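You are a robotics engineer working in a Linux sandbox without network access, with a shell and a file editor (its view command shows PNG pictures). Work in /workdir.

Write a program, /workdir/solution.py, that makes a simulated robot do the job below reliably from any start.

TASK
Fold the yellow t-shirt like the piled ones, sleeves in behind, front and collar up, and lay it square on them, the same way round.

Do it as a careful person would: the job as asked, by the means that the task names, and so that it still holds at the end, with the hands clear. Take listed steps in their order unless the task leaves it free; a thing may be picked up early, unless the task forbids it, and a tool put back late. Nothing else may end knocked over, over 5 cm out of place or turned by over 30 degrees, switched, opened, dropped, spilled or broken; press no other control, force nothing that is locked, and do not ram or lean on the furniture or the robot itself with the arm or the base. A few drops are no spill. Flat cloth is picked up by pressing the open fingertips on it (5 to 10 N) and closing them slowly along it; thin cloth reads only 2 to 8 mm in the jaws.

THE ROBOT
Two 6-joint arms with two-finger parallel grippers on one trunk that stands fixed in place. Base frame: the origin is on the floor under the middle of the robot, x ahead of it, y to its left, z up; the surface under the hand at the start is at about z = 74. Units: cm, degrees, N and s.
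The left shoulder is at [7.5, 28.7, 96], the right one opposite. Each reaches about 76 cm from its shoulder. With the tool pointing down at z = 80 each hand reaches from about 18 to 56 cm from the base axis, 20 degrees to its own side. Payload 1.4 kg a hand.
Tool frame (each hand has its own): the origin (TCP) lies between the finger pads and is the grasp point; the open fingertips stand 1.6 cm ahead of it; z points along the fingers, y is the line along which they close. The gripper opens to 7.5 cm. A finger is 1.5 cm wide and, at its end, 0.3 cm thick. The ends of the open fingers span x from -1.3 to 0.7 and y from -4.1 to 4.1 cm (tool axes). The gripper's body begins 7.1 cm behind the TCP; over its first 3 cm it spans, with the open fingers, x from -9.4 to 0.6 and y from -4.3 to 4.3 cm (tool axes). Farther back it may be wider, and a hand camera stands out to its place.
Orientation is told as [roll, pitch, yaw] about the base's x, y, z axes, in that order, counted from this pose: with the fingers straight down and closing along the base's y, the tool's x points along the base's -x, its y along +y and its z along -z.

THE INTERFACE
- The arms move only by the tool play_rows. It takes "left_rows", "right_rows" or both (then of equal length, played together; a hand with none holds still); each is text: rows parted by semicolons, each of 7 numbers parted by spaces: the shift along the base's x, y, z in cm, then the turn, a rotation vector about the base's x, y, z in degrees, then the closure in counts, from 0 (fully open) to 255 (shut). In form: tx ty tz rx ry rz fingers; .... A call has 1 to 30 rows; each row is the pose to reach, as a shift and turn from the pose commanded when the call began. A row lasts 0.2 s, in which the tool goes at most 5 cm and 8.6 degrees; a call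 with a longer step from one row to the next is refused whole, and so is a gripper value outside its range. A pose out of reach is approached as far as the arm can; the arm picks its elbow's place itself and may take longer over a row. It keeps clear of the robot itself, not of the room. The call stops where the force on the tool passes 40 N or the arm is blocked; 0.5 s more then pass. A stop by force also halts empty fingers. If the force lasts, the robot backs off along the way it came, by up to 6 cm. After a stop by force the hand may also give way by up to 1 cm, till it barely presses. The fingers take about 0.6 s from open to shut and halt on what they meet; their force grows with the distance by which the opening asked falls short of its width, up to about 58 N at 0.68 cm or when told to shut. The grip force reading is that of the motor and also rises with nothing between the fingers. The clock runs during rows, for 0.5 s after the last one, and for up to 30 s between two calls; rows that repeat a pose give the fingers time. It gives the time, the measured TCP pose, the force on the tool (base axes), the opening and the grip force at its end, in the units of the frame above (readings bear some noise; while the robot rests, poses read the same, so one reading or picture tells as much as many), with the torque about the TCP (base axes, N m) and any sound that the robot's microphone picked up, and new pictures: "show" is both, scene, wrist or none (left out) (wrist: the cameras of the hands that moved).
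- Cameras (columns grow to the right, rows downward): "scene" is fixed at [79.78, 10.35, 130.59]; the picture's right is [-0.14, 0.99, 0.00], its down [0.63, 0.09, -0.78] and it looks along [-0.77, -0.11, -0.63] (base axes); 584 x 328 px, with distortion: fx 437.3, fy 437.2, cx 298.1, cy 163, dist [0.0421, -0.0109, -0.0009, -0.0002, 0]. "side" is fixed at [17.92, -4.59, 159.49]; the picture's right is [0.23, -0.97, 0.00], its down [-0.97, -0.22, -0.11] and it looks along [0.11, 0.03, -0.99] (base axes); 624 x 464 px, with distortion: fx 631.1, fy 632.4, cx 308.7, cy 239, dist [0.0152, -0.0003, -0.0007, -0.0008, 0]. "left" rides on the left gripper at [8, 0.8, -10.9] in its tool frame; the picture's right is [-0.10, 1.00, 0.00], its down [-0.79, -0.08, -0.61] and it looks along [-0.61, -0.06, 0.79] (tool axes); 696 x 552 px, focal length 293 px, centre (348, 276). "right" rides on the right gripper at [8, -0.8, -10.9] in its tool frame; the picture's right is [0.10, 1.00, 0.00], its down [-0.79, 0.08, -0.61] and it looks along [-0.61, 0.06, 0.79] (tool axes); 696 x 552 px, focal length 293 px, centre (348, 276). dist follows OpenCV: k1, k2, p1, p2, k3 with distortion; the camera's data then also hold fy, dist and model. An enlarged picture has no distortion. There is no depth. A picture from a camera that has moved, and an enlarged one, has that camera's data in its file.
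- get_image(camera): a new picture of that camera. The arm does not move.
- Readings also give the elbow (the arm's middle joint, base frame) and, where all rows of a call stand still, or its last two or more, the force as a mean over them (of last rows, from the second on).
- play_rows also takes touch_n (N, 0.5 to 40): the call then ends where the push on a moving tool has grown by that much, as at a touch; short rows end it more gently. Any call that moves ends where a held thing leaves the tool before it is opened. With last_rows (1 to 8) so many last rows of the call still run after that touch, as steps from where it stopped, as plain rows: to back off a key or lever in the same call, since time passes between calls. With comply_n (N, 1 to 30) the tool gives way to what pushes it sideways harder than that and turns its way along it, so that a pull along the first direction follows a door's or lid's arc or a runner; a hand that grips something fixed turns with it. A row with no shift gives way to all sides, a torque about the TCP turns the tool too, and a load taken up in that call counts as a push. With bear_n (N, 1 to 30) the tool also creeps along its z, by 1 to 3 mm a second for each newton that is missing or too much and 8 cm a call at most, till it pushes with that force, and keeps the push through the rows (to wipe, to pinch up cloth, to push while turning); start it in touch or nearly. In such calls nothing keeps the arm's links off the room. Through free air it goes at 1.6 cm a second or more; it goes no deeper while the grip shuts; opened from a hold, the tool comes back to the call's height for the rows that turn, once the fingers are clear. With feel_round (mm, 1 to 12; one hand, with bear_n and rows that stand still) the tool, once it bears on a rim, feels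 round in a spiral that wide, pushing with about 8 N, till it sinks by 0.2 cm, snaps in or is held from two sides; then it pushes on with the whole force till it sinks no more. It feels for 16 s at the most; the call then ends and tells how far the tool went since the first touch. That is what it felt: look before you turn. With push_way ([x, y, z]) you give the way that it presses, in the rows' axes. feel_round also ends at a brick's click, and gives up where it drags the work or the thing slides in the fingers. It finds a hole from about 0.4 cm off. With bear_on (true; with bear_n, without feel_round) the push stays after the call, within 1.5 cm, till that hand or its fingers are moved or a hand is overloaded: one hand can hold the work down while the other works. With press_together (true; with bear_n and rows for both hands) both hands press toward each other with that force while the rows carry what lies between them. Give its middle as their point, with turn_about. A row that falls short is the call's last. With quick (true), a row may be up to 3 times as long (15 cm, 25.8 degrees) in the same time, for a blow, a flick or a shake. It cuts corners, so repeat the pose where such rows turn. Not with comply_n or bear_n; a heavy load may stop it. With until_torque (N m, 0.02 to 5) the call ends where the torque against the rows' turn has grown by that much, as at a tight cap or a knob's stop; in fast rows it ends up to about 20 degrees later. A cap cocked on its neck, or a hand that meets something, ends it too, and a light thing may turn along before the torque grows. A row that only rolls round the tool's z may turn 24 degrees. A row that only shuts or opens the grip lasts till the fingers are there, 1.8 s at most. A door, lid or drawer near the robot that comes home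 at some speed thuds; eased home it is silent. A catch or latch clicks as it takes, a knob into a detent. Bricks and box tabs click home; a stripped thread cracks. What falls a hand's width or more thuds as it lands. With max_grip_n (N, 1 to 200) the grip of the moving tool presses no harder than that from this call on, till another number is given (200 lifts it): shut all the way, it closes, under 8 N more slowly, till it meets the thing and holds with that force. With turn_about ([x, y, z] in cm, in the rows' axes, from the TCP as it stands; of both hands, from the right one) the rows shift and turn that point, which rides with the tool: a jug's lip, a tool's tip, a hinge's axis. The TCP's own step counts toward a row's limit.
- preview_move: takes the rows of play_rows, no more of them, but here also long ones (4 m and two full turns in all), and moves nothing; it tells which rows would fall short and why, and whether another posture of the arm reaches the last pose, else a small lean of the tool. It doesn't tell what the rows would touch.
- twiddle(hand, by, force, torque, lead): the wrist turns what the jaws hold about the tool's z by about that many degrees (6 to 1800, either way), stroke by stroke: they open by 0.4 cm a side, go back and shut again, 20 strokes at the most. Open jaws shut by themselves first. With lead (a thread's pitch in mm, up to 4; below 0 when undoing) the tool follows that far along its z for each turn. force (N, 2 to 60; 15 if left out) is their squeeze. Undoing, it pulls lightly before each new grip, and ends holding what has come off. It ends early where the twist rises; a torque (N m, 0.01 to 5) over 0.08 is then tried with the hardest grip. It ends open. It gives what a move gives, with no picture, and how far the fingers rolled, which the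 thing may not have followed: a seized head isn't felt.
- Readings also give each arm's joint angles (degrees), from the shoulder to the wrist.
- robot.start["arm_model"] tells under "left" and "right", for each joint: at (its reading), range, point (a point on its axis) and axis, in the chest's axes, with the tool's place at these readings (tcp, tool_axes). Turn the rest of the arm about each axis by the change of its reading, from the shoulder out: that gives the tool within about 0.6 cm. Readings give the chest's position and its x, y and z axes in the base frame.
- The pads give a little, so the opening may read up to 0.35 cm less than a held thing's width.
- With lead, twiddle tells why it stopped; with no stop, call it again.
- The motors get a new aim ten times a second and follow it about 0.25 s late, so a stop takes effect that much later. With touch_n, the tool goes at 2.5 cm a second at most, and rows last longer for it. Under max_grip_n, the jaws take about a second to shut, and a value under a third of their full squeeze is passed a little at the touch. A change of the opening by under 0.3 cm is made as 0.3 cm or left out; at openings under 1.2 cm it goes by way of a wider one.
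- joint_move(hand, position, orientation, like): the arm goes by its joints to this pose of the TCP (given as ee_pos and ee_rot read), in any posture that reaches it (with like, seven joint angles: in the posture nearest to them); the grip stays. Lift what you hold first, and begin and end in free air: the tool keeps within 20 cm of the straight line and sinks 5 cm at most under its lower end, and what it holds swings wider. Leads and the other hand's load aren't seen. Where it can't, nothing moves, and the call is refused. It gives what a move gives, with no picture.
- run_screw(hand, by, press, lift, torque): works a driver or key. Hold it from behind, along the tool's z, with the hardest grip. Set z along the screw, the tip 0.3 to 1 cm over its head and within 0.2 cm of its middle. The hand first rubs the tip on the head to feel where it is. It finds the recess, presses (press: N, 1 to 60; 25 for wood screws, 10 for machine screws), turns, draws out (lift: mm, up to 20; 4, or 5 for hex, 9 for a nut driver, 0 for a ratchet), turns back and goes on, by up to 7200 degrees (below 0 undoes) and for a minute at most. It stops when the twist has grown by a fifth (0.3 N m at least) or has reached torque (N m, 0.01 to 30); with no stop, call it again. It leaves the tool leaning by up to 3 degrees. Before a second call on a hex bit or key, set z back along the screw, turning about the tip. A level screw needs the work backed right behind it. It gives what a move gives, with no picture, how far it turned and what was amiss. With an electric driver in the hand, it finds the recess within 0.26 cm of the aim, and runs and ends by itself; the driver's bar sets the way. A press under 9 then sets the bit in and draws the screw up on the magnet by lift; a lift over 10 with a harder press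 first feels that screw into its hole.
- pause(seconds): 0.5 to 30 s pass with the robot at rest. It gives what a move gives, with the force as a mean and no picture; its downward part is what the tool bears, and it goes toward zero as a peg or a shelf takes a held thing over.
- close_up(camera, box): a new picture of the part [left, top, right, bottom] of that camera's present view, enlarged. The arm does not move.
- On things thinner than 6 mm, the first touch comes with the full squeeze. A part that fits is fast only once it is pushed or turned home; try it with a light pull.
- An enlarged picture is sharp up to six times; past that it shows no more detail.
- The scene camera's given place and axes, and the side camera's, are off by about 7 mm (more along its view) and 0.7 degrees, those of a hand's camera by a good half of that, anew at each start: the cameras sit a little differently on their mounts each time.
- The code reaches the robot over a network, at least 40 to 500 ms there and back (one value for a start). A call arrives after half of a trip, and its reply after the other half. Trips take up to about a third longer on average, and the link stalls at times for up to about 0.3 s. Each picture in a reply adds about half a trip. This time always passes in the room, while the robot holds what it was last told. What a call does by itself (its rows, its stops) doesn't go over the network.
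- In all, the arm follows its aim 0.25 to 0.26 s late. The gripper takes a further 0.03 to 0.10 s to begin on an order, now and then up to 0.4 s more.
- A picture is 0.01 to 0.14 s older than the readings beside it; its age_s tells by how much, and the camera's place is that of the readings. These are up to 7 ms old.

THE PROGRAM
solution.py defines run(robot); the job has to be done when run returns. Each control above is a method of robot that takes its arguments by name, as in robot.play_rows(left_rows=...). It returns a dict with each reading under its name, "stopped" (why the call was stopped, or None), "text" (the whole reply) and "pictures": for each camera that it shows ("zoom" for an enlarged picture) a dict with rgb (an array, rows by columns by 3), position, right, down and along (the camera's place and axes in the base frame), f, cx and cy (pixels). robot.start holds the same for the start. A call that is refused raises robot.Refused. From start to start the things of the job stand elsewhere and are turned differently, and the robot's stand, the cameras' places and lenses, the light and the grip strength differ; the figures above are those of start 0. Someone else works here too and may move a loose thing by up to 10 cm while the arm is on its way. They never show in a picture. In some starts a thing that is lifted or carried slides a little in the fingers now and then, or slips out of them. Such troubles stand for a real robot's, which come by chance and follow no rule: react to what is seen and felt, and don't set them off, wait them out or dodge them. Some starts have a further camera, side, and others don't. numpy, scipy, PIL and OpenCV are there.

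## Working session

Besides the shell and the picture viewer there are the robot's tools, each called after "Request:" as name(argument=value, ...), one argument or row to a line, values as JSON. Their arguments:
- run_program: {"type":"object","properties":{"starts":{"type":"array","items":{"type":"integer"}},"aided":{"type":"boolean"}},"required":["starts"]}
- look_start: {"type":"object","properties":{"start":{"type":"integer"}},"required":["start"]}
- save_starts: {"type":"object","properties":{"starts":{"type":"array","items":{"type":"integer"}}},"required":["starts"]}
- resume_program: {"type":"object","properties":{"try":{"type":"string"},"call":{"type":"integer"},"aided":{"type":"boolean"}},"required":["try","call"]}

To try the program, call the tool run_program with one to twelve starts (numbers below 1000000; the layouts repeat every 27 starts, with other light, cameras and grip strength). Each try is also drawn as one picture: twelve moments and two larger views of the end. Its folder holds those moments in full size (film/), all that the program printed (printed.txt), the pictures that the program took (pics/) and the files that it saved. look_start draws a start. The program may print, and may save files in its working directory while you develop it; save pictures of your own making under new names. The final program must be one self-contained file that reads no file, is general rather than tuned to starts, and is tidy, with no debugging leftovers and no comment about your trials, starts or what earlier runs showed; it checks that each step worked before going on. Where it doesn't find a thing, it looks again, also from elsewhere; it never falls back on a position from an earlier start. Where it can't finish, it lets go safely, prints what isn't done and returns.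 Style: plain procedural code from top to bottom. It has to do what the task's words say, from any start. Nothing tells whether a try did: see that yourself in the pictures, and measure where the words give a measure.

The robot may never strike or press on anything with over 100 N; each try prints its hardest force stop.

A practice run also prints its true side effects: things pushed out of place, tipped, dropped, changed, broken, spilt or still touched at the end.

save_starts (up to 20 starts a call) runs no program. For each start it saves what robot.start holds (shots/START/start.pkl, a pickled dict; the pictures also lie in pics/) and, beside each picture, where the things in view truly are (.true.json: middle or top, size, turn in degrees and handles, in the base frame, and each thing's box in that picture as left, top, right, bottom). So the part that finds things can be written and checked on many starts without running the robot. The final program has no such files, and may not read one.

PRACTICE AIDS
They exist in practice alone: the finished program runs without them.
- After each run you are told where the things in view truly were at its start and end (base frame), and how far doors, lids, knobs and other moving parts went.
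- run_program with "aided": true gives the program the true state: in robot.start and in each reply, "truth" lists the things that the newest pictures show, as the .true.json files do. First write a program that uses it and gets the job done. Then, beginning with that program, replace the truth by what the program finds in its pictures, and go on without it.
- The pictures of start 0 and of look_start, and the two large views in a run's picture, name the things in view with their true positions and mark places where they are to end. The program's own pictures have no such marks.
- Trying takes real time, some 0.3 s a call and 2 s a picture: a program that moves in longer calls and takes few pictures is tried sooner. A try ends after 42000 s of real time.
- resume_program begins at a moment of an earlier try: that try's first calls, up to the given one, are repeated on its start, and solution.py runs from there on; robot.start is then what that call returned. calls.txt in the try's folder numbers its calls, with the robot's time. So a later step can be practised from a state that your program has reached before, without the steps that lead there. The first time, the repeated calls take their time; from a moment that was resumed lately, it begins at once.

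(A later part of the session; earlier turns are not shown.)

```bash
cd /workdir && ls && cat solution.py && cat dev.py
```

```text
__pycache__
cal1.py
cal2.pkl
cal2.py
col.py
coll.py
coll2.py
core.py
dev.py
ev.py
fake.py
fake2.py
fk.sh
flaps.py
gaps.py
kin.py
layouts.pkl
lib.py
m_right.png
m_scene.png
m_side.png
mont.py
ortho.py
pics
pile.py
reach.py
runs
sheet.py
shots
solution.py
start0
steps.py
t3.py
t4.py
t5.py
tab.py
tcal.py
tips.py
tips2.py
tmpl.py
tp.py
v.png
v2.png
vis.py
import sys; sys.path.insert(0,'/workdir')
import steps
from steps import *
from dev import *
K='F1 F2 vl vr gap tuck stretch trail'.split()
V=[(7.8,9,4.5,4.5,7.2,20,0,2),(7.8,9,4.5,4.5,7.2,0,0,2),(7.8,9,4.5,3,7.2,20,0,2),(7.8,9,4.5,3,7.2,0,1,2),
   (7.8,9,3.3,3.3,7.2,10,0,2),(7.8,9,3.3,3.3,7.2,0,1,0),(7.8,9,4.5,4.5,7.2,35,0,0),(7.8,9,4.5,4.5,6,20,1,0),
   (8.3,9.4,4.5,4.5,7.2,20,0,2),(8.3,9.4,4.5,3.5,7.2,10,1,4),(7.3,9.4,5,3.5,7.2,20,1,2),(7.3,9.4,5,2.5,6,10,0,4)]
def note(t,*a):
    say(t,*[' '.join(f'{h[0]} {p[0]} {p[1]}' for h,p in x.items()) if isinstance(x,dict) else x for x in a])
steps.note=note
def main(robot):
    k=claim('f'); P=dict(zip(K,V[k%12])); say('variant',k,V[k%12]); print(k,end=' ')
    steps.HALF_GRIPS.update(left=P['vl'],right=-P['vr']); steps.TUCK=P['tuck']; steps.STRETCH=P['stretch']; gap=P['gap']; trail=P['trail']
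    begin(robot); tag('survey')
    frame,worst,views=survey(); say('frame',frame,'worst',worst)
    pile,_=fit_pile(views[1::2])
    edges=[-30,30]
    for n,side,line,height,drag in ((1,-1,P['F1'],23.7-P['F1'],np.clip(to_base(frame,20,0)[1]+4,6,13)),(2,1,P['F2'],14.3,6)):
        grips,route,frame=plan_side_fold(frame,side,line,height,drag)
        tag(f'hover{n}'); hover(grips,SIDE_GAP); look([grips['first']])
        tag(f'pinch{n}'); grasp(grips,SIDE_GAP,.2)
        tag(f'apex{n}'); follow(route[:2],3)
        tag(f'laid{n}'); follow(route[2:],2)
        tag(f'open{n}'); release(); edges[side>0]=side*line
        tag(f'after{n}'); frame,edges,m=locate(frame,edges); say('located',frame,edges,m)
    tag('pile'); pile,miss=fit_pile(pile_views(pile))
    B=truth('blue'); say('pile',pile,np.percentile(abs(miss),[50,90]),B['centre'],B['yaw']+90)
    grips=plan_half_fold(frame,sum(edges)/2)
    hang=40.1-HALF_LINE-gap/2; end=-10.5+gap/2; top=PILE_TOP+hang+1.5
    here=np.r_[to_base(frame,HALF_LINE,sum(edges)/2)[:2],frame[2]]; over=np.r_[to_base(pile,end+hang+trail,0)[:2],pile[2]]
    lift=[carried(grips,frame,here,0,CLOTH+5,0,.3),carried(grips,frame,here,0,top)]
    cross_=[carried(grips,frame,here+a*(over-here),0,top) for a in (.33,.67,1)]
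    lay=[carried(grips,frame,pile,end+(hang+trail)*a,PILE_TOP+z,r) for a,z,r in ((.65,.8*hang,4),(.35,.47*hang,10),(.13,4.5,20),(0,2.2,20))]
    tag('hover3'); hover(grips,gap); look(['left'])
    tag('pinch3'); grasp(grips,gap,.42)
    tag('apex3'); follow(lift,2.5); snap('apex3')
    tag('over3'); follow(cross_,2.5); look(['right'])
    tag('laid3'); follow(lay,2)
    tag('open3'); release()
    tag('away'); move({'left':[(np.array([34,5,95.]),tool_axes(-60),OPEN)]})
    tag('after3'); pile_views(pile)
    tag('low'); travel({'right':(to_base(pile,0,8,88),tool_axes(-90+pile[2],0,-40),OPEN)}); look(['right'])
def run(robot): guarded(main,robot)
import os, pickle, time, copy, glob, traceback
import numpy as np, cv2
import core
from core import state, HANDS
np.set_printoptions(precision=2,suppress=True,linewidth=170)
D={'tag':'','log':[],'n':0}
def tag(t): D['tag']=t
def say(*a):
    open('trace.txt','a').write(' '.join(str(x) for x in a)+'\n')
def claim(name):
    os.makedirs('/tmp/claim',exist_ok=True)
    for i in range(100):
        try: os.mkdir(f'/tmp/claim/{name}_{i}'); return i
        except FileExistsError: pass
def slim(r):
    r=dict(r)
    if r.get('pictures'):
        r['pictures']={k:{**v,'rgb':cv2.imencode('.jpg',v['rgb'],[1,96,cv2.IMWRITE_JPEG_SAMPLING_FACTOR,cv2.IMWRITE_JPEG_SAMPLING_FACTOR_444])[1]} for k,v in r['pictures'].items()}
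    return r
def fat(r):
    r=dict(r)
    if r.get('pictures'): r['pictures']={k:{**v,'rgb':cv2.imdecode(v['rgb'],1)} for k,v in r['pictures'].items()}
    return r
class Logged:
    def __init__(s,robot):
        s.r=robot; s.start=robot.start; s.Refused=robot.Refused; D['t0']=time.time(); D['last']=robot.start
        D['log'].append(('start',slim(robot.start)))
    def __getattr__(s,name):
        def call(**k):
            r=getattr(s.r,name)(**k); D['n']+=1
            if 'left_ee_pos' in r:
                D['last']=r
                t=f"#{D['n']} [{D['tag']}] {name} n={max([len(v.split(';')) for a,v in k.items() if a.endswith('t_rows')]+[0])} t={r['time']} real={time.time()-D['t0']:.0f}"+(f" STOP={r['stopped'][:150]}" if r['stopped'] else '')
                for h in HANDS:
                    if h+'_rows' in k or name!='play_rows':
                        tip=core.tip_pose(h,*core.read_pose(r,h))[0]
                        t+=f"\n    {h[0]} tip={tip} rot={r[h+'_ee_rot']} F={r.get(h+'_mean force',r[h+'_force'])} gap={r[h+'_finger_gap']} g={r[h+'_grasp_force']}"
                t+=''.join('\n    ! '+l[:260] for l in r.get('text','').split('\n') if any(w in l for w in ('reach','sound','left the','heard','slid','slip')))
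                say(t)
            D['log'].append((D['tag'],slim({**D['last'],**r,'pictures':r.get('pictures',{})})))
            return r
        return call
def truth(name,r=None):
    for r in ([r] if r else [x for _,x in D['log'][::-1]]):
        for x in r.get('truth') or []:
            if name in x['name']: return x
def snap(t,cams=('scene',)):
    old=D['tag']; tag(t)
    for c in cams:
        if c in state['robot'].start['pictures']: state['robot'].get_image(camera=c)
    tag(old)
def dump():
    pickle.dump(D['log'],open('log.pkl','wb'))
    pickle.dump({k:v for k,v in state.items() if k not in('robot','reply')},open('state.pkl','wb'))
def load(run):
    return [(t,fat(r)) for t,r in pickle.load(open(f'/workdir/runs/{run}/log.pkl','rb'))]
def guarded(fn,robot):
    try: fn(Logged(robot))
    except Exception: say(traceback.format_exc()); print(D['tag'],traceback.format_exc().strip().split('\n')[-1][:100])
    dump()
```

```bash
cd /workdir && cat core.py
```

```text
import cv2
import numpy as np
from scipy import ndimage
from scipy.optimize import least_squares
from scipy.spatial.transform import Rotation

HANDS = ("left", "right")
SIDE = {"left": 1, "right": -1}
X, Y, Z = np.eye(3)
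DOWN = np.diag([-1.0, 1.0, -1.0])
TIP = np.array([0.0, 0.0, 1.6])
TABLE = 74.0
CLOTH = TABLE + 0.25
CELL = 0.2
OPEN = 7.5

SHIRT_HALF = [(0, 15.1), (23.3, 15.1), (22, 18.9), (30, 23.8), (30.8, 23.1), (35.3, 14.5),
              (38.9, 6.8), (40.1, 5.1), (39.1, 3), (38.7, 0)]
FOLDED_HALF = [(-10, 0), (-9.3, 7.5), (-8, 8.7), (5.9, 9.1), (7.5, 8.4), (8.8, 5.8), (9.9, 4.7), (9.3, 0)]
ERROR_SPREAD = np.array([0.5, 1, 1, 2, 2, 3] + [0.5] * 3 + [0.6] * 3 + [0.4] * 3 + [0.35] * 3)
HAND_BALLS = np.array([[-6.5, 2.5, -10], [-6.5, -2.5, -10], [-2, 2.5, -10], [-2, -2.5, -10], [4, 0, -11],
                       [8.3, 0, -11.5], [0, 0, -4]])
BALL_RADII = np.array([4, 4, 5, 4.5, 4.5, 4.5, 5.5, 4.5, 3.5, 3.5, 3.5, 3.5, 1.5, 2.7, 2.5])
PLATFORM = np.array([[-20, -42, 60], [16.3, 42, 85]])
PILE_RIM = TABLE + 3.3
PILE_TOP = TABLE + 4.0

state = {}


# ---------------------------------------------------------------- geometry

def turn(axis, degrees):
    return Rotation.from_rotvec(np.asarray(axis, float) * np.radians(degrees)).as_matrix()


def unit(vector):
    return vector / np.sqrt(vector @ vector)


def cross(a, b):
    return np.array([a[1] * b[2] - a[2] * b[1], a[2] * b[0] - a[0] * b[2], a[0] * b[1] - a[1] * b[0]])


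def tool_axes(yaw=0.0, roll=0.0, pitch=0.0):
    """Axes of a tool whose pinched ridge heads along yaw, rolled about the ridge and pitched along it."""
    return Rotation.from_euler("ZXY", [yaw, roll, pitch], degrees=True).as_matrix() @ DOWN


def mirrored(half):
    half = np.array(half, float)
    other = half[half[:, 1] != 0][::-1] * [1, -1]
    return np.vstack([half, other])


def to_local(frame, points):
    """Base points as (along, across) of a frame (x, y, heading in degrees)."""
    return (np.asarray(points)[..., :2] - frame[:2]) @ turn(Z, frame[2])[:2, :2]


def to_base(frame, along, across, z=TABLE):
    return np.array([frame[0], frame[1], z]) + turn(Z, frame[2]) @ [along, across, 0]


def outside_by(points, polygon):
    """Signed distance of points from a clockwise polygon."""
    sides = np.roll(polygon, -1, 0) - polygon
    rel = points[:, None] - polygon
    share = np.clip((rel * sides).sum(2) / (sides ** 2).sum(1), 0, 1)
    off = rel - share[..., None] * sides
    distance = np.linalg.norm(off, axis=2).min(1)
    spans = (rel[..., 1] > 0) != (rel[..., 1] > sides[:, 1])
    right = (sides[:, 0] * rel[..., 1] - sides[:, 1] * rel[..., 0]) * sides[:, 1] > 0
    return np.where((spans & right).sum(1) % 2, -distance, distance)


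# ---------------------------------------------------------------- arm model

def linkage(hand, position, axes):
    """Joint points, joint axes and the room to the joints' stops (about degrees) at a TCP pose."""
    base = np.array([6.0, 30.0 * SIDE[hand], 96.0])
    wrist = position - 16.7 * axes[:, 2] - 4.32 * axes[:, 0]
    out = unit((wrist - base) * [1, 1, 0])
    normal = cross(Z, out)
    link = unit(axes[:, 2] - normal * (axes[:, 2] @ normal))
    swing = cross(normal, link)
    shoulder, knuckle = base + 2 * out, wrist - 7.37 * link
    span = np.linalg.norm(knuckle - shoulder)
    rise = np.arctan2((knuckle - shoulder) @ Z, (knuckle - shoulder) @ out)
    rise += np.arccos(np.clip((span ** 2 + 26.4 ** 2 - 25.22 ** 2) / (2 * span * 26.4), -1, 1))
    elbow = shoulder + 26.4 * (np.cos(rise) * out + np.sin(rise) * Z)
    fore = knuckle - elbow
    bend = np.degrees(np.arctan2(cross(fore, link) @ normal, fore @ link)) - 13.76
    lean = np.degrees(np.arcsin(axes[:, 2] @ normal))
    roll = np.degrees(np.arctan2(axes[:, 0] @ cross(axes[:, 2], swing), axes[:, 0] @ swing))
    room = np.array([88 - abs(bend), 88 - abs(lean), 118 - abs(roll), 6 * (51.6 - span)])
    return (np.array([base, shoulder, elbow, knuckle, wrist, wrist]),
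            np.array([Z, normal, normal, normal, swing, axes[:, 2]]), room)


def error_terms(hand, position, axes):
    """How the error figures of an arm shift and turn its tool at a read pose."""
    points, joint_axes, _ = linkage(hand, position, axes)
    shift = np.c_[np.radians(cross(joint_axes.T, (position - points).T)), axes, np.eye(3)]
    return shift, np.radians(joint_axes.T)


def pose_error(terms, errors):
    return terms[0] @ errors[:12], Rotation.from_rotvec(terms[1] @ errors[:6]).as_matrix()


def tip_pose(hand, position, axes):
    """True fingertip place and tool axes for a read TCP pose."""
    shift, twist = pose_error(error_terms(hand, position, axes), state["errors"][hand])
    return position + shift + twist @ axes @ TIP, twist @ axes


def tcp_pose(hand, tip, axes):
    """TCP pose to command so that the fingertips truly come to a place."""
    position, read = tip - axes @ TIP, axes
    for _ in range(2):
        shift, twist = pose_error(error_terms(hand, position, read), state["errors"][hand])
        position, read = tip - axes @ TIP - shift, twist.T @ axes
    return position, read


def balls(hand, tip, axes):
    """Centres of the balls that enclose an arm with its hand and camera."""
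    position = tip - axes @ TIP
    _, shoulder, elbow, knuckle, wrist, _ = linkage(hand, position, axes)[0]
    return np.vstack([shoulder + np.outer([1 / 3, 2 / 3, 1], elbow - shoulder),
                      elbow + np.outer([0.25, 0.5, 0.75, 1], knuckle - elbow), wrist, position + HAND_BALLS @ axes.T])


def arm_clearance(left, right):
    return (np.linalg.norm(left[:, None] - right, axis=2) - BALL_RADII[:, None] - BALL_RADII).min(1)


def room_clearance(centres):
    """Clearance of an arm's outer balls from the table and from the robot's own platform."""
    beside = np.maximum(np.maximum(PLATFORM[0] - centres, centres - PLATFORM[1]), 0)
    inside = np.maximum(np.minimum(centres - PLATFORM[0], PLATFORM[1] - centres).min(1), 0)
    return (np.minimum(np.linalg.norm(beside, axis=1) - inside, centres[:, 2] - TABLE) - BALL_RADII)[3:]


# ---------------------------------------------------------------- pictures

def colours(rgb):
    """Log red/green and green/blue ratios against the grey of the picture, and brightness."""
    smooth = cv2.GaussianBlur(rgb.astype(np.float32), (0, 0), 0.8) + 4
    logs = np.log(smooth)
    red, yellow, light = logs[..., 0] - logs[..., 1], logs[..., 1] - logs[..., 2], smooth.max(2)
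    grey = (abs(red - 0.08) < 0.25) & (abs(yellow - 0.08) < 0.28) & (light > 70)
    if grey.sum() < 500:
        return red - 0.08, yellow - 0.1, light
    return red - np.median(red[grey]), yellow - np.median(yellow[grey]), light


def blobs(mask, keep):
    labels, _ = ndimage.label(cv2.morphologyEx(mask.astype(np.uint8), cv2.MORPH_OPEN, np.ones((3, 3), np.uint8)))
    found = np.zeros(mask.shape, bool)
    for number, box in enumerate(ndimage.find_objects(labels), 1):
        blob = labels[box] == number
        if blob.sum() > 60 and keep(box, blob):
            found[box] |= blob
    return found


def rim(mask, light, least):
    """Outline pixels of a mask, without those at the picture's border or at something darker."""
    contours, _ = cv2.findContours(mask.astype(np.uint8), cv2.RETR_EXTERNAL, cv2.CHAIN_APPROX_NONE)
    if not contours:
        return np.zeros((0, 2))
    pixels = np.vstack([contour[:, 0] for contour in contours])
    slope = np.stack(np.gradient(cv2.GaussianBlur(mask.astype(np.float32), (0, 0), 2))[::-1], -1)
    outward = -slope[pixels[:, 1], pixels[:, 0]]
    outward /= np.linalg.norm(outward, axis=1)[:, None] + 1e-9
    inner, outer = (ndimage.map_coordinates(light, (pixels + reach * outward).T[::-1], order=1, mode="nearest")
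                    for reach in (-4, 5))
    good = ((pixels > 4) & (pixels < np.array(mask.shape[::-1]) - 5)).all(1) & (outer > least * inner)
    return (pixels + 0.5 * outward)[good]


def make_view(reply, hand):
    picture = reply["pictures"][hand]
    red, yellow, light = colours(picture["rgb"])

    def is_shirt(box, blob):
        strength = np.median(yellow[box][blob])
        return strength > 0.55 and np.median(red[box][blob]) < 0.4 * strength

    shirt = blobs((yellow > 0.38) & (red < 0.62 * yellow) & (red > -0.05), is_shirt)
    pile = blobs((red < -0.22) & (yellow < 0.0) & (light > 40), lambda box, blob: blob.sum() > 400)
    position, axes = read_pose(reply, hand)
    return {"hand": hand, "picture": picture, "position": position, "axes": axes, "light": light,
            "terms": error_terms(hand, position, axes), "shirt": shirt, "pile": pile, "red": red, "yellow": yellow,
            "rim": rim(ndimage.binary_fill_holes(shirt), light, 0.72),
            "pile_rim": rim(ndimage.binary_fill_holes(pile), light, 0.45)}


def read_pose(reply, hand):
    rotation = Rotation.from_euler("xyz", reply[hand + "_ee_rot"], degrees=True)
    return np.array(reply[hand + "_ee_pos"], float), rotation.as_matrix() @ DOWN


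def camera(view, errors=None):
    """True place and axes (right, down, along) of the camera of a view."""
    errors = state["errors"][view["hand"]] if errors is None else errors
    picture = view["picture"]
    shift, twist = pose_error(view["terms"], errors)
    mount = Rotation.from_rotvec(view["axes"] @ np.radians(errors[12:15])).as_matrix()
    arm = picture["position"] - view["position"] + view["axes"] @ errors[15:18]
    return (view["position"] + shift + twist @ arm,
            twist @ mount @ np.c_[picture["right"], picture["down"], picture["along"]])


def on_plane(view, pixels, z, errors=None):
    picture = view["picture"]
    place, axes = camera(view, errors)
    rays = np.c_[(pixels - [picture["cx"], picture["cy"]]) / picture["f"], np.ones(len(pixels))] @ axes.T
    return place + rays * ((z - place[2]) / np.minimum(rays[:, 2], -0.05))[:, None]


def in_picture(view, points, errors=None):
    picture = view["picture"]
    place, axes = camera(view, errors)
    local = (points - place) @ axes
    return local[..., :2] / np.maximum(local[..., 2:], 0.01) * picture["f"] + [picture["cx"], picture["cy"]]


def thinned(items, count):
    return items[np.linspace(0, len(items) - 1, min(count, len(items))).astype(int)]


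def pixels_of(mask):
    return np.argwhere(mask[::3, ::3])[:, ::-1] * 3.0


def fit_outline(polygon, inner, edge, headings):
    """Frame that lays a polygon over the inner and edge points of a thing, and the edge points' miss."""
    inner, edge = thinned(inner, 150), thinned(edge, 200)

    def miss(frame):
        return np.r_[outside_by(to_local(frame, edge), polygon),
                     np.maximum(outside_by(to_local(frame, inner), polygon), 0)]

    moments = cv2.moments(polygon.astype(np.float32))
    middle = [moments["m10"] / moments["m00"], 0, 0]
    fits = [least_squares(miss, np.r_[np.median(inner, 0)[:2] - (turn(Z, heading) @ middle)[:2], heading],
                          loss="soft_l1", f_scale=0.3, max_nfev=20, x_scale=[1, 1, 3]) for heading in headings]
    best = min(fits, key=lambda fit: fit.cost)
    return np.r_[best.x[:2], (best.x[2] + 180) % 360 - 180], best.fun[:len(edge)]


def shirt_points(views, z=CLOTH):
    inner = np.vstack([on_plane(view, pixels_of(view["shirt"]), z) for view in views])
    edge = np.vstack([on_plane(view, view["rim"], z) for view in views])
    return inner[inner[:, 0] < 95], edge[edge[:, 0] < 95]


# ---------------------------------------------------------------- calibration

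def seen_fingertips(views, errors):
    """Tool points of the two open fingertips and their pixels, from views of one hand."""
    light = np.max([view["light"] for view in views], 0)
    points = np.array([[0.65, -3.95, 1.6], [0.65, 3.95, 1.6]])
    pixels = []
    for column, row in tip_pixels(views[0], points, errors).round().astype(int):
        patch = light[row - 30:row + 50, column - 35:column + 35]
        labels, _ = ndimage.label(patch < (np.percentile(patch, 8) + np.percentile(patch, 70)) / 2)
        rows, columns = np.nonzero(labels == np.bincount(labels[-1], labels[-1] > 0).argmax())
        pixels.append([columns[rows <= rows.min() + 2].mean() + column - 35, rows.min() + row - 30.5])
    return points, np.array(pixels)


def tip_pixels(view, points, errors):
    shift, twist = pose_error(view["terms"], errors)
    return in_picture(view, view["position"] + shift + points @ (twist @ view["axes"]).T, errors)


def calibrate(views, frame):
    """Fits both arms' errors and the flat shirt's place and size to its outline in all views."""
    views = [view for view in views if len(view["rim"]) > 200]
    own = {hand: [view for view in views if view["hand"] == hand] for hand in HANDS}
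    if min(len(group) for group in own.values()) < 2:
        return None
    tips = {hand: seen_fingertips(own[hand], np.zeros(18)) for hand in HANDS}
    samples = [(thinned(view["rim"], 60), thinned(pixels_of(view["shirt"]), 25)) for view in views]
    outline = mirrored(SHIRT_HALF)

    def misses(guess, loose):
        errors = dict(zip(HANDS, guess[5:].reshape(2, 18) * ERROR_SPREAD))
        parts = []
        for view, (edge, inner) in zip(views, samples):
            points = on_plane(view, np.vstack([edge, inner]), CLOTH, errors[view["hand"]])
            miss = outside_by(to_local(guess[:3], points), outline * (1 + 0.02 * guess[3:5]))
            parts.append(np.r_[miss[:len(edge)], np.maximum(miss[len(edge):], 0)] / loose)
        seen = np.concatenate(parts)
        parts = [seen / (1 + 4 * seen ** 2) ** 0.25, guess[3:]]
        parts += [view["terms"][0] @ errors[view["hand"]][:12] / 0.9 for view in views]
        for hand in HANDS:
            off = (tip_pixels(own[hand][0], tips[hand][0], errors[hand]) - tips[hand][1]).ravel()
            parts.append(off / (1 + off ** 2 / 4) ** 0.25)
        return np.concatenate(parts)

    guess = np.r_[frame, np.zeros(38)]
    for loose in (4.0, 1.2, 0.35):
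        guess = least_squares(misses, guess, args=(loose,), max_nfev=25, ftol=1e-4).x
    errors = dict(zip(HANDS, guess[5:].reshape(2, 18) * ERROR_SPREAD))
    outline = outline * (1 + 0.02 * guess[3:5])
    worst = max(np.median(abs(outside_by(to_local(guess[:3], on_plane(view, edge, CLOTH, errors[view["hand"]])),
                                         outline))) for view, (edge, _) in zip(views, samples))
    return errors, guess[:3], outline, worst


# ---------------------------------------------------------------- motion

class Trouble(Exception):
    pass


def angle_between(axes, other):
    return np.degrees(Rotation.from_matrix(axes @ other.T).magnitude())


def aimed_pose(hand):
    """Fingertip place, tool axes and opening that a hand was last sent to."""
    return (*tip_pose(hand, *state["aim"][hand]), state["gap"][hand])


def reached_tip(hand):
    return tip_pose(hand, *read_pose(state["reply"], hand))[0]


def send(paths, **options):
    """One call of rows: for each hand a list of (fingertip place, tool axes, opening)."""
    rows, ends = {}, {}
    for hand, poses in paths.items():
        origin, origin_axes = state["aim"][hand]
        lines = []
        for tip, axes, gap in poses:
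            position, read = ends[hand] = tcp_pose(hand, tip, axes)
            step = np.r_[position - origin, Rotation.from_matrix(read @ origin_axes.T).as_rotvec(degrees=True)]
            lines.append(" ".join(f"{value:.3f}" for value in step) + f" {round(255 * (1 - gap / OPEN))}")
        rows[hand + "_rows"] = ";".join(lines)
    state["reply"] = state["robot"].play_rows(**rows, **options)
    state["aim"].update(ends)
    state["moved"] = list(paths)
    state["gap"].update({hand: poses[-1][2] for hand, poses in paths.items()})
    return state["reply"]


def within_reach(hand, tip, axes):
    """The tool axes, turned as little as it takes for the arm to reach a place."""
    def turned(twist):
        return Rotation.from_rotvec(twist, degrees=True).as_matrix() @ axes

    def lacks(twist):
        return np.r_[0.05 * twist, np.maximum(3.5 - linkage(hand, *tcp_pose(hand, tip, turned(twist)))[2], 0)]

    if not lacks(np.zeros(3)).any():
        return axes
    return turned(least_squares(lacks, np.zeros(3), x_scale=5, max_nfev=15, ftol=1e-3).x)


def between(a, b, share):
    twist = Rotation.from_rotvec(share * Rotation.from_matrix(b[1] @ a[1].T).as_rotvec()).as_matrix()
    return a[0] + share * (b[0] - a[0]), twist @ a[1], a[2] + share * (b[2] - a[2])


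def split(hand, poses, counts):
    steps = [between(a, b, share) for a, b, count in zip(poses, poses[1:], counts)
             for share in np.arange(1, count + 1) / count]
    return poses[:1] + [(tip, within_reach(hand, tip, axes), gap) for tip, axes, gap in steps]


def detailed(routes):
    """Routes from where the hands are, in short steps that the arms can reach."""
    routes = {hand: [aimed_pose(hand)] + poses for hand, poses in routes.items()}
    counts = np.max([[1 + int(max(np.linalg.norm(b[0] - a[0]) / 5, angle_between(a[1], b[1]) / 15))
                      for a, b in zip(poses, poses[1:])] for poses in routes.values()], 0)
    return {hand: split(hand, poses, counts) for hand, poses in routes.items()}


def eased(routes, speed):
    """Rows that take the hands through their poses in step, gently at both ends."""
    routes = detailed(routes)
    lengths = np.max([[max(np.linalg.norm(b[0] - a[0]) / speed, angle_between(a[1], b[1]) / 7.5, 0.003)
                       for a, b in zip(poses, poses[1:])] for poses in routes.values()], 0)
    marks = np.r_[0, np.cumsum(lengths)]
    count = int(np.ceil(marks[-1] + 1.8))
    pace = np.minimum(np.minimum(np.arange(count) + 1, count - np.arange(count)) / 2.7, 1)
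    places = np.interp(np.cumsum(pace) / pace.sum() * marks[-1], marks, np.arange(len(marks)))
    starts = np.minimum(places.astype(int), len(lengths) - 1)
    return {hand: [between(poses[start], poses[start + 1], place - start) for start, place in zip(starts, places)]
            for hand, poses in routes.items()}


def cut_short(reply):
    """Whether a call ended early; if so, the hands' aims become their measured poses."""
    if not reply["stopped"] and "out of reach" not in reply["text"]:
        return False
    state["reply"] = state["robot"].pause(seconds=0.5)
    state["aim"].update({hand: read_pose(state["reply"], hand) for hand in state["moved"]})
    return True


def move(routes, speed=4.2, attempts=3):
    """Moves through the given poses at a speed in cm a row; tells whether the hands got to the end."""
    paths = eased(routes, speed)
    count = len(next(iter(paths.values())))
    for rows in np.array_split(np.arange(count), -(-count // 30)):
        reply = send({hand: poses[rows[0]:rows[-1] + 1] for hand, poses in paths.items()})
        if not cut_short(reply):
            continue
        off = np.sum([[np.linalg.norm(tip - reached_tip(hand)) + angle_between(axes, aimed_pose(hand)[1]) / 8
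                       for tip, axes, _ in poses] for hand, poses in paths.items()], 0)
        if off[-1] < 2:
            return True
        rest = min(rows[off[rows].argmin()] + 3, count - 1)
        return (attempts > 1 and not reply["stopped"]
                and move({hand: poses[rest:] for hand, poses in paths.items()}, speed, attempts - 1))
    return True


def look(hands=HANDS):
    """Views from the cameras of resting hands."""
    pictures = {hand: state["robot"].get_image(camera=hand)["pictures"][hand] for hand in hands}
    return [make_view({**state["reply"], "pictures": pictures}, hand) for hand in hands]
```

```bash
cd /workdir && cat steps.py
```

```text
from core import *


# ---------------------------------------------------------------- postures

def postures(wishes, firmness, slack=0.0, beside=None):
    """Tip places and tool angles near the wished ones that the arms reach, clear of each other and the room.

    wishes: hand -> (tip, [yaw, roll, pitch]); firmness: hand -> cost of a degree off each angle;
    slack: how far (cm) all tips may readily shift together. Also gives the remaining strain.
    """
    hands = list(wishes)

    def unpack(guess):
        shift = np.r_[slack * guess[:2], 0]
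        return {hand: (wishes[hand][0] + shift, wishes[hand][1] + offsets / np.array(firmness[hand]))
                for hand, offsets in zip(hands, guess[2:].reshape(-1, 3))}

    def strains(guess):
        parts, centres = [], dict(beside or {})
        for hand, (tip, angles) in unpack(guess).items():
            axes = tool_axes(*angles)
            centres[hand] = balls(hand, tip, axes)
            parts += [6 - linkage(hand, *tcp_pose(hand, tip, axes))[2], 4 * (1.2 - room_clearance(centres[hand]))]
        if len(centres) == 2:
            parts.append(1.5 * (5.5 - arm_clearance(centres["left"], centres["right"])))
        return np.logaddexp(0, np.concatenate(parts) - 1)

    fit = least_squares(lambda guess: np.r_[guess, strains(guess)], np.zeros(2 + 3 * len(hands)),
                        max_nfev=40, ftol=1e-3)
    return unpack(fit.x), np.sqrt(2 * fit.cost)


def posed(plan, gap):
    return {hand: (tip, tool_axes(*angles), gap) for hand, (tip, angles) in plan.items()}


def shifted(pose, shift, gap=None):
    return pose[0] + shift, pose[1], pose[2] if gap is None else gap


def least_clearance(routes):
    routes = detailed(routes)
    count = max(map(len, routes.values()))
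    left, right = ([balls(hand, *pose[:2]) for pose in routes.get(hand, [aimed_pose(hand)] * count)] for hand in HANDS)
    return min(arm_clearance(*pair).min() for pair in zip(left, right))


def travel(goals):
    """Takes empty hands to their poses, by way of their own sides where they would come close."""
    options = []
    for outward in (0, 10, 20):
        routes = {hand: [shifted(pose, outward * SIDE[hand] * Y * np.clip((22 - SIDE[hand] * pose[0][1]) / 20, 0, 1))
                         for pose in (aimed_pose(hand), goal)] + [goal] for hand, goal in goals.items()}
        options.append((least_clearance(routes) - 0.03 * outward, routes))
        if options[-1][0] > 4:
            break
    return move(max(options, key=lambda option: option[0])[1])


def must(done, what):
    if not done:
        raise Trouble(what)


# ---------------------------------------------------------------- finding things

def begin(robot):
    state.update(robot=robot, reply=robot.start, errors={hand: np.zeros(18) for hand in HANDS},
                 aim={hand: read_pose(robot.start, hand) for hand in HANDS}, gap={hand: OPEN for hand in HANDS})


def both(x, y, spread, z, yaw=0.0):
    """Mirrored poses of the two open hands beside a line along x."""
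    return {hand: (np.array([x, y + SIDE[hand] * spread, z]), tool_axes(SIDE[hand] * yaw), OPEN) for hand in HANDS}


def survey():
    views = [make_view(state["reply"], hand) for hand in HANDS]
    inner, edge = shirt_points(views)
    frame, _ = fit_outline(mirrored(SHIRT_HALF), inner, edge, range(-40, 41, 40))
    x, y, _ = to_base(frame, 20, 0)
    for poses in (both(28, y, 12, 99.5), both(x - 4, y, 14, 88.5, -40), both(min(x, 44), y, 16, 94, -76)):
        travel(poses)
        views += look()
    frame, _ = fit_outline(mirrored(SHIRT_HALF), *shirt_points(views), range(0, 360, 45))
    state["errors"], frame, state["outline"], worst = calibrate(views, frame)
    return frame, worst, views


def fit_pile(views):
    inner, edge = (np.vstack([on_plane(view, pixels(view), PILE_RIM) for view in views])
                   for pixels in (lambda view: pixels_of(view["pile"]), lambda view: view["pile_rim"]))
    return fit_outline(mirrored(FOLDED_HALF), inner, edge, range(0, 360, 45))


def pile_views(pile):
    """Two views of the pile from the right hand, with the pile clear of the fingers."""
    views = []
    for yaw in (-65, 15):
        angles = np.array([yaw, 0, 0])
        for _ in range(2):
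            tip = to_base(pile, 0, 0, PILE_TOP) + tool_axes(*angles) @ [1.5, 0, -22]
            tip, angles = postures({"right": (tip, angles)}, {"right": [0.05, 0.1, 0.1]})[0]["right"]
        travel({"right": (tip, tool_axes(*angles), OPEN)})
        views += look(["right"])
    return views


def folded_outline(right, left):
    """The shirt's outline with what lies beyond two lines along it folded under."""
    outline = state["outline"]
    points = np.vstack([np.linspace(a, b, 20, endpoint=False) for a, b in zip(outline, np.roll(outline, -1, 0))])
    points = points[(points[:, 1] <= left) & (points[:, 1] >= right)]
    return cv2.approxPolyDP(points.astype(np.float32), 0.15, True)[:, 0].astype(float)


def locate(frame, edges):
    """Looks at the shirt from both sides; gives its frame and the places of its two long edges."""
    x, y, _ = to_base(frame, 20, 0)
    travel(both(min(x, 44), y, 16, 94, -76))
    inner, edge = shirt_points(look(), CLOTH + 0.3)
    for _ in range(2):
        frame, miss = fit_outline(folded_outline(*edges), inner, edge, [frame[2]])
        along, across = to_local(frame, edge).T
        edges = [np.median(across[(along > 4) & (along < 33) & (across * line > 0)]) if abs(line) < 15 else line
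                 for line in edges]
    return frame, edges, np.percentile(abs(miss), 90)


# ---------------------------------------------------------------- handling cloth

FOLD_LINES = (7.8, 8.9)
SIDE_GRIPS = (2.8, 34.0)
SIDE_GAP = 4.0
HALF_LINE = 18.9
HALF_GRIPS = {"left": 4.5, "right": -4.0}
HALF_GAP = 7.2
TUCK = 15
STRETCH = 0.5
TRAIL = 2.0
SECOND = (6, 14.3)
LEVEL = 1e3


def note(*a):
    pass


def press(hand, gaps, force):
    """Takes the fingers through some openings while they bear on the cloth."""
    tip, axes, _ = aimed_pose(hand)
    reply = send({hand: [(tip - 0.03 * row * Z * (len(set(gaps)) > 1), axes, gap) for row, gap in enumerate(gaps, 1)]},
                 bear_n=force, push_way=[0, 0, -1])
    if cut_short(reply):
        return False
    position, read = state["aim"][hand]
    state["aim"][hand] = np.r_[position[:2], read_pose(reply, hand)[0][2] - 0.5], read
    return True


def thickness(hand):
    return state["reply"][hand + "_finger_gap"]


def pinch(hand, pose, wanted):
    """Presses the open fingertips on the cloth and shuts them along it, again if they hold too little."""
    tip, axes, gap = pose
    for attempt in range(3):
        force = 7.5 + 1.2 * attempt
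        must(move({hand: [(tip + 0.4 * Z, axes, gap)]}, 2.5), "a hand didn't get down to the cloth")
        for _ in range(3):
            height = reached_tip(hand)[2]
            press(hand, [gap] * 4, force)
            if state["reply"][hand + "_force"][2] > 7 or height - reached_tip(hand)[2] < 0.15:
                break
        if not press(hand, list(np.linspace(gap, 0, 6)[1:]) + [0, 0], force):
            press(hand, [0.3, 0, 0], force)
        note("held", hand, thickness(hand))
        if thickness(hand) >= (wanted if attempt < 1 else 0.6 * wanted):
            return
        move({hand: [shifted(aimed_pose(hand), 0.1 * Z, gap)]}, 0.1)
        move({hand: [(tip + 2 * Z, axes, gap)]})
    raise Trouble("the cloth wouldn't be pinched")


def other(hand):
    return HANDS[1 - HANDS.index(hand)]


def plan_grips(tips, angles, first, lean):
    """Postures for two pinches: the first hand's alone, then both, with the first one leant aside."""
    wishes = {hand: (tips[hand], angles[hand] + [0, lean * (hand == first), 0]) for hand in HANDS}
    pair, strain = postures(wishes, {first: [0.15, 0.03, 0.04], other(first): [0.15, LEVEL, 0.04]})
    alone, more = postures({first: (tips[first], pair[first][1] * [1, 0, 1])}, {first: [0.15, LEVEL, 0.1]})
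    return {"first": first, "pinch": {**pair, **alone}, "aside": pair[first][1], "strain": np.hypot(strain, more)}


def hover(grips, gap):
    first, second = grips["first"], other(grips["first"])
    poses = posed(grips["pinch"], gap)
    must(travel({first: shifted(poses[first], 7 * Z), second: shifted(poses[second], [2, 20 * SIDE[second], 13])}),
         "the hands didn't get over the shirt")


def grasp(grips, gap, wanted):
    first, second = grips["first"], other(grips["first"])
    poses = posed(grips["pinch"], gap)
    pinch(first, poses[first], wanted)
    must(move({first: [(poses[first][0] + 0.8 * Z, tool_axes(*grips["aside"]), 0)] * 2,
               second: [shifted(poses[second], [1, 10 * SIDE[second], 8]), shifted(poses[second], [0, SIDE[second], 4])]}),
         "the second hand didn't get over the shirt")
    pinch(second, poses[second], wanted)


def follow(route, speed):
    must(move({hand: [poses[hand] for poses in route] for hand in HANDS}, speed), "the hands were stopped")
    must(min(map(thickness, HANDS)) > 0.05, "the shirt slipped from the fingers")


def release():
    poses = {hand: aimed_pose(hand) for hand in HANDS}
    move({hand: [shifted(pose, 0.3 * Z, 2.5), shifted(pose, 1.5 * (Z - pose[1][:, 2]), 3.5)]
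          for hand, pose in poses.items()}, 0.8)
    move({hand: [shifted(pose, [1, 4 * SIDE[hand], 11], 4)] for hand, pose in poses.items()})


def plan_side_fold(frame, side, line, height, drag):
    """Grips on a fold line, and the way that lifts the side clear and lays it down under the body."""
    own = "left" if side > 0 else "right"
    angles = {hand: np.array([frame[2], 0, 0]) for hand in HANDS}
    grips = min((plan_grips({hand: to_base(frame, along, side * line, CLOTH) for hand, along in zip(order, SIDE_GRIPS)},
                            angles, own, -15 * side) for order in (HANDS, HANDS[::-1])), key=lambda plan: plan["strain"])
    outward, inner, end = side * turn(Z, frame[2]) @ Y, -0.9 * height, drag - SIDE_GAP / 2
    route = []
    for out, up, roll in ((-1.5, 4, 12), (inner, height, 8), ((inner + end - 5) / 2, height / 2 + 2.1, 15),
                          (end - 5, 4.2, 25), (end, 0.7, 25)):
        wishes = {hand: (tip + out * outward + up * Z, held - [0, side * roll, 0])
                  for hand, (tip, held) in grips["pinch"].items()}
        plan, strain = postures(wishes, {hand: [0.15, 0.04, 0.1] for hand in HANDS})
        note("way", plan, strain)
        route.append(posed(plan, 0))
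    note("grips", grips["pinch"], grips["strain"])
    return grips, route, frame + np.r_[drag * outward[:2], 0]


def plan_half_fold(frame, middle):
    tips = {hand: to_base(frame, HALF_LINE, middle + HALF_GRIPS[hand], CLOTH + 0.6) for hand in HANDS}
    grips = plan_grips(tips, {"left": np.array([frame[2] - 90, 0, -35]), "right": np.array([frame[2] - 90, 0, 20])},
                       "left", 0)
    note("grips", grips["pinch"], grips["strain"])
    return grips


def carried(grips, start, frame, along, z, roll=0, share=1.0):
    """Poses of the two hands that hold the hanging shirt's fold across a frame."""
    wishes = {hand: (to_base(frame, along, HALF_GRIPS[hand] + SIDE[hand] * share * STRETCH / 2, z),
                     held + [frame[2] - start[2], roll, -SIDE[hand] * share * TUCK])
              for hand, (_, held) in grips["pinch"].items()}
    plan, strain = postures(wishes, {hand: [0.08, 0.06, 0.06] for hand in HANDS}, slack=0.8)
    note("way", plan, strain, plan["left"][0] - wishes["left"][0])
    return posed(plan, 0)
```

Request:
run_program(
  starts=[17,18,22,0,1,4,9,23,24,19,20,12],
  aided=true,
)

```text
start 17: the simulator could not run this start; take another

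start 18: the simulator could not run this start; take another

start 22: the simulator could not run this start; take another

start 0: the simulator could not run this start; take another

start 1: the program ran to its end; ended at 97 s after 50 calls; force stops 0; side effects: kid tee is still touched; picture: runs/011_start1/film.png
truly, at the start (base frame, cm): yellow t-shirt middle [39.9, 2.8, 74.2], its own corners (two of the hem, then the upper outer ends) [[20.2, 18.9, 74.2], [18.6, -11.1, 74.2], [48.7, -20.7, 74.3], [51.2, 25.2, 74.3]], the middle of its top edge [57.9, 1.8, 74.2], 100% lying open; folded blue t-shirt middle [33.4, -41.2, 77.0], turned -65.0 degrees; folded red t-shirt middle [33.6, -40.2, 75.0], turned -68.0 degrees; washing basket middle [46.8, 44.8, 77.5], turned -90.0 degrees
truly, at the end (base frame, cm): yellow t-shirt middle [41.1, 2.2, 74.8], its own corners (two of the hem, then the upper outer ends) [[24.8, 7.3, 74.2], [21.9, 2.4, 74.2], [48.3, 6.5, 74.1], [50.9, -2.3, 74.6]], the middle of its top edge [56.7, 2.9, 74.2], 46% lying open; folded blue t-shirt middle [33.4, -41.2, 77.0], turned -65.0 degrees; folded red t-shirt middle [33.6, -40.2, 75.0], turned -68.0 degrees; washing basket middle [46.8, 44.8, 77.5], turned -90.0 degrees
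1 pinch3 Refused: the controller broke the call off; the robot may have moved

start 4: the simulator could not run this start; take another

start 9: the simulator could not run this start; take another

start 23: the simulator could not run this start; take another

start 24: the simulator could not run this start; take another

start 19: the simulator could not run this start; take another

start 20: the simulator could not run this start; take another

start 12: the simulator could not run this start; take another
```

```bash
cd /workdir && ls runs | tail -15 && ls runs/011_start1 && tail -30 runs/011_start1/trace.txt | cut -c1-220; ls /tmp/claim | grep f_; df -h /workdir /tmp; free -g; ps aux --sort=-%cpu | head
```

```text
010_start4
010_start5
010_start9
011_start0
011_start1
011_start12
011_start17
011_start18
011_start19
011_start20
011_start22
011_start23
011_start24
011_start4
011_start9
calls.txt
film
film.png
log.pkl
pics
printed.txt
solution.py
state.pkl
trace.txt
#49 [pinch3] play_rows n=4 t=89.6 real=1890
    l tip=[39.46  5.18 74.99] rot=[-0.1, -38.8, -94.0] F=[-1.82, 1.95, 8.67] gap=7.16 g=0.0
Traceback (most recent call last):
  File "/workdir/dev.py", line 58, in guarded
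    try: fn(Logged(robot))
         ~~^^^^^^^^^^^^^^^
  File "solution.py", line 36, in main
    tag('pinch3'); grasp(grips,gap,.42)
                   ~~~~~^^^^^^^^^^^^^^^
  File "/workdir/steps.py", line 209, in grasp
    pinch(first, poses[first], wanted)
    ~~~~~^^^^^^^^^^^^^^^^^^^^^^^^^^^^^
  File "/workdir/steps.py", line 177, in pinch
    if not press(hand, list(np.linspace(gap, 0, 6)[1:]) + [0, 0], force):
           ~~~~~^^^^^^^^^^^^^^^^^^^^^^^^^^^^^^^^^^^^^^^^^^^^^^^^^^^^^^^^
  File "/workdir/steps.py", line 153, in press
    reply = send({hand: [(tip - 0.03 * row * Z * (len(set(gaps)) > 1), axes, gap) for row, gap in enumerate(gaps, 1)]},
  File "/workdir/core.py", line 346, in send
    state["reply"] = state["robot"].play_rows(**rows, **options)
                     ~~~~~~~~~~~~~~~~~~~~~~~~^^^^^^^^^^^^^^^^^^^
  File "/workdir/dev.py", line 30, in call
    r=getattr(s.r,name)(**k); D['n']+=1
Refused: the controller broke the call off; the robot may have moved

f_0
f_1
f_10
f_11
f_2
f_3
f_4
f_5
f_6
f_7
f_8
f_9
Filesystem      Size  Used Avail Use% Mounted on
/dev/vda        252G  3.4G   78G   5% /
/dev/vda        252G  3.4G   78G   5% /
               total        used        free      shared  buff/cache   available
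Mem:               3           0           3           0           0           3
Swap:              0           0           0
USER       PID %CPU %MEM    VSZ   RSS TTY      STAT START   TIME COMMAND
root         1  0.5  0.3  66028 13924 ?        S<Ll 03:02   1:26 /process_api --firecracker-init --addr 0.0.0.0:2024 --max-ws-buffer-size 32768 --block-local-connections --log-vsock-port 5002 --control-vsock-port 5001 --listen-vsock-port 2024 --tcp-readiness-only --auth-required
root      4744  0.1  0.0      0     0 ?        I    07:38   0:00 [kdamond.0]
root      3853  0.0  0.0      0     0 ?        I    05:40   0:00 [kworker/1:1-cgroup_pidlist_destroy]
root      4069  0.0  0.0      0     0 ?        I    06:30   0:00 [kworker/0:0-cgroup_pidlist_destroy]
root        43  0.0  0.0      0     0 ?        SN   03:02   0:01 [khugepaged]
root      4689  0.0  0.0      0     0 ?        I    07:34   0:00 [kworker/0:1-events]
root        15  0.0  0.0      0     0 ?        I    03:02   0:01 [rcu_preempt]
```

```bash
cd /workdir && for d in runs/011_*; do echo $d $(ls $d | tr '\n' ' '); head -1 $d/trace.txt 2>/dev/null; grep '^#' $d/trace.txt 2>/dev/null | tail -1; done; grep '^#' runs/011_start1/trace.txt | awk '{print $1,$2,$5,$6}' | tr '\n' ';' | cut -c1-2500
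```

```text
runs/011_start0 pics printed.txt solution.py trace.txt
variant 6 (7.8, 9, 4.5, 4.5, 7.2, 35, 0, 0)
#53 [pinch3] play_rows n=4 t=107.8 real=2772
runs/011_start1 calls.txt film film.png log.pkl pics printed.txt solution.py state.pkl trace.txt
variant 1 (7.8, 9, 4.5, 4.5, 7.2, 0, 0, 2)
#49 [pinch3] play_rows n=4 t=89.6 real=1890
runs/011_start12 pics printed.txt solution.py trace.txt
variant 8 (8.3, 9.4, 4.5, 4.5, 7.2, 20, 0, 2)
#49 [pinch3] play_rows n=4 t=101.0 real=2109
runs/011_start17 pics printed.txt solution.py trace.txt
variant 3 (7.8, 9, 4.5, 3, 7.2, 0, 1, 2)
#49 [pinch3] play_rows n=4 t=99.7 real=2321
runs/011_start18 pics printed.txt solution.py trace.txt
variant 5 (7.8, 9, 3.3, 3.3, 7.2, 0, 1, 0)
#49 [pinch3] play_rows n=4 t=92.2 real=2069
runs/011_start19 pics printed.txt solution.py trace.txt
variant 10 (7.3, 9.4, 5, 3.5, 7.2, 20, 1, 2)
#49 [pinch3] play_rows n=4 t=106.2 real=2780
runs/011_start20 pics printed.txt solution.py trace.txt
variant 11 (7.3, 9.4, 5, 2.5, 6, 10, 0, 4)
#49 [pinch3] play_rows n=4 t=101.1 real=2338
runs/011_start22 pics printed.txt solution.py trace.txt
variant 4 (7.8, 9, 3.3, 3.3, 7.2, 10, 0, 2)
#50 [pinch3] play_rows n=4 t=98.6 real=2072
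runs/011_start23 pics printed.txt solution.py trace.txt
variant 2 (7.8, 9, 4.5, 3, 7.2, 20, 0, 2)
#49 [pinch3] play_rows n=4 t=91.9 real=2192
runs/011_start24 pics printed.txt solution.py trace.txt
variant 9 (8.3, 9.4, 4.5, 3.5, 7.2, 10, 1, 4)
#49 [pinch3] play_rows n=4 t=95.9 real=2196
runs/011_start4 pics printed.txt solution.py trace.txt
variant 7 (7.8, 9, 4.5, 4.5, 6, 20, 1, 0)
#33 [pinch2] play_rows n=4 t=59.6 real=1223
runs/011_start9 pics printed.txt solution.py trace.txt
variant 0 (7.8, 9, 4.5, 4.5, 7.2, 20, 0, 2)
#53 [pinch3] play_rows n=4 t=105.5 real=3015
#1 [survey] t=1.9 real=3;#4 [survey] t=4.5 real=9;#7 [survey] t=6.8 real=15;#10 [hover1] t=13.8 real=35;#12 [pinch1] t=15.6 real=39;#13 [pinch1] t=17.5 real=67;#14 [pinch1] t=20.4 real=132;#15 [pinch1] t=22.6 real=195;#16 [pinch1] t=24.0 real=236;#17 [pinch1] t=25.4 real=270;#18 [pinch1] t=28.3 real=360;#19 [apex1] t=31.1 real=447;#20 [laid1] t=34.5 real=526;#21 [open1] t=36.3 real=553;#22 [open1] t=38.1 real=556;#23 [after1] t=41.5 real=562;#26 [hover2] t=46.0 real=573;#28 [pinch2] t=47.8 real=586;#29 [pinch2] t=49.1 real=614;#30 [pinch2] t=51.7 real=677;#31 [pinch2] t=54.1 real=749;#32 [pinch2] t=55.5 real=796;#33 [pinch2] t=56.8 real=846;#34 [pinch2] t=59.2 real=951;#35 [apex2] t=61.6 real=1197;#36 [laid2] t=64.8 real=1459;#37 [open2] t=66.5 real=1591;#38 [open2] t=68.4 real=1598;#39 [after2] t=72.0 real=1610;#42 [pile] t=77.3 real=1639;#44 [pile] t=80.7 real=1653;#46 [hover3] t=86.0 real=1675;#48 [pinch3] t=88.2 real=1775;#49 [pinch3] t=89.6 real=1890;
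```

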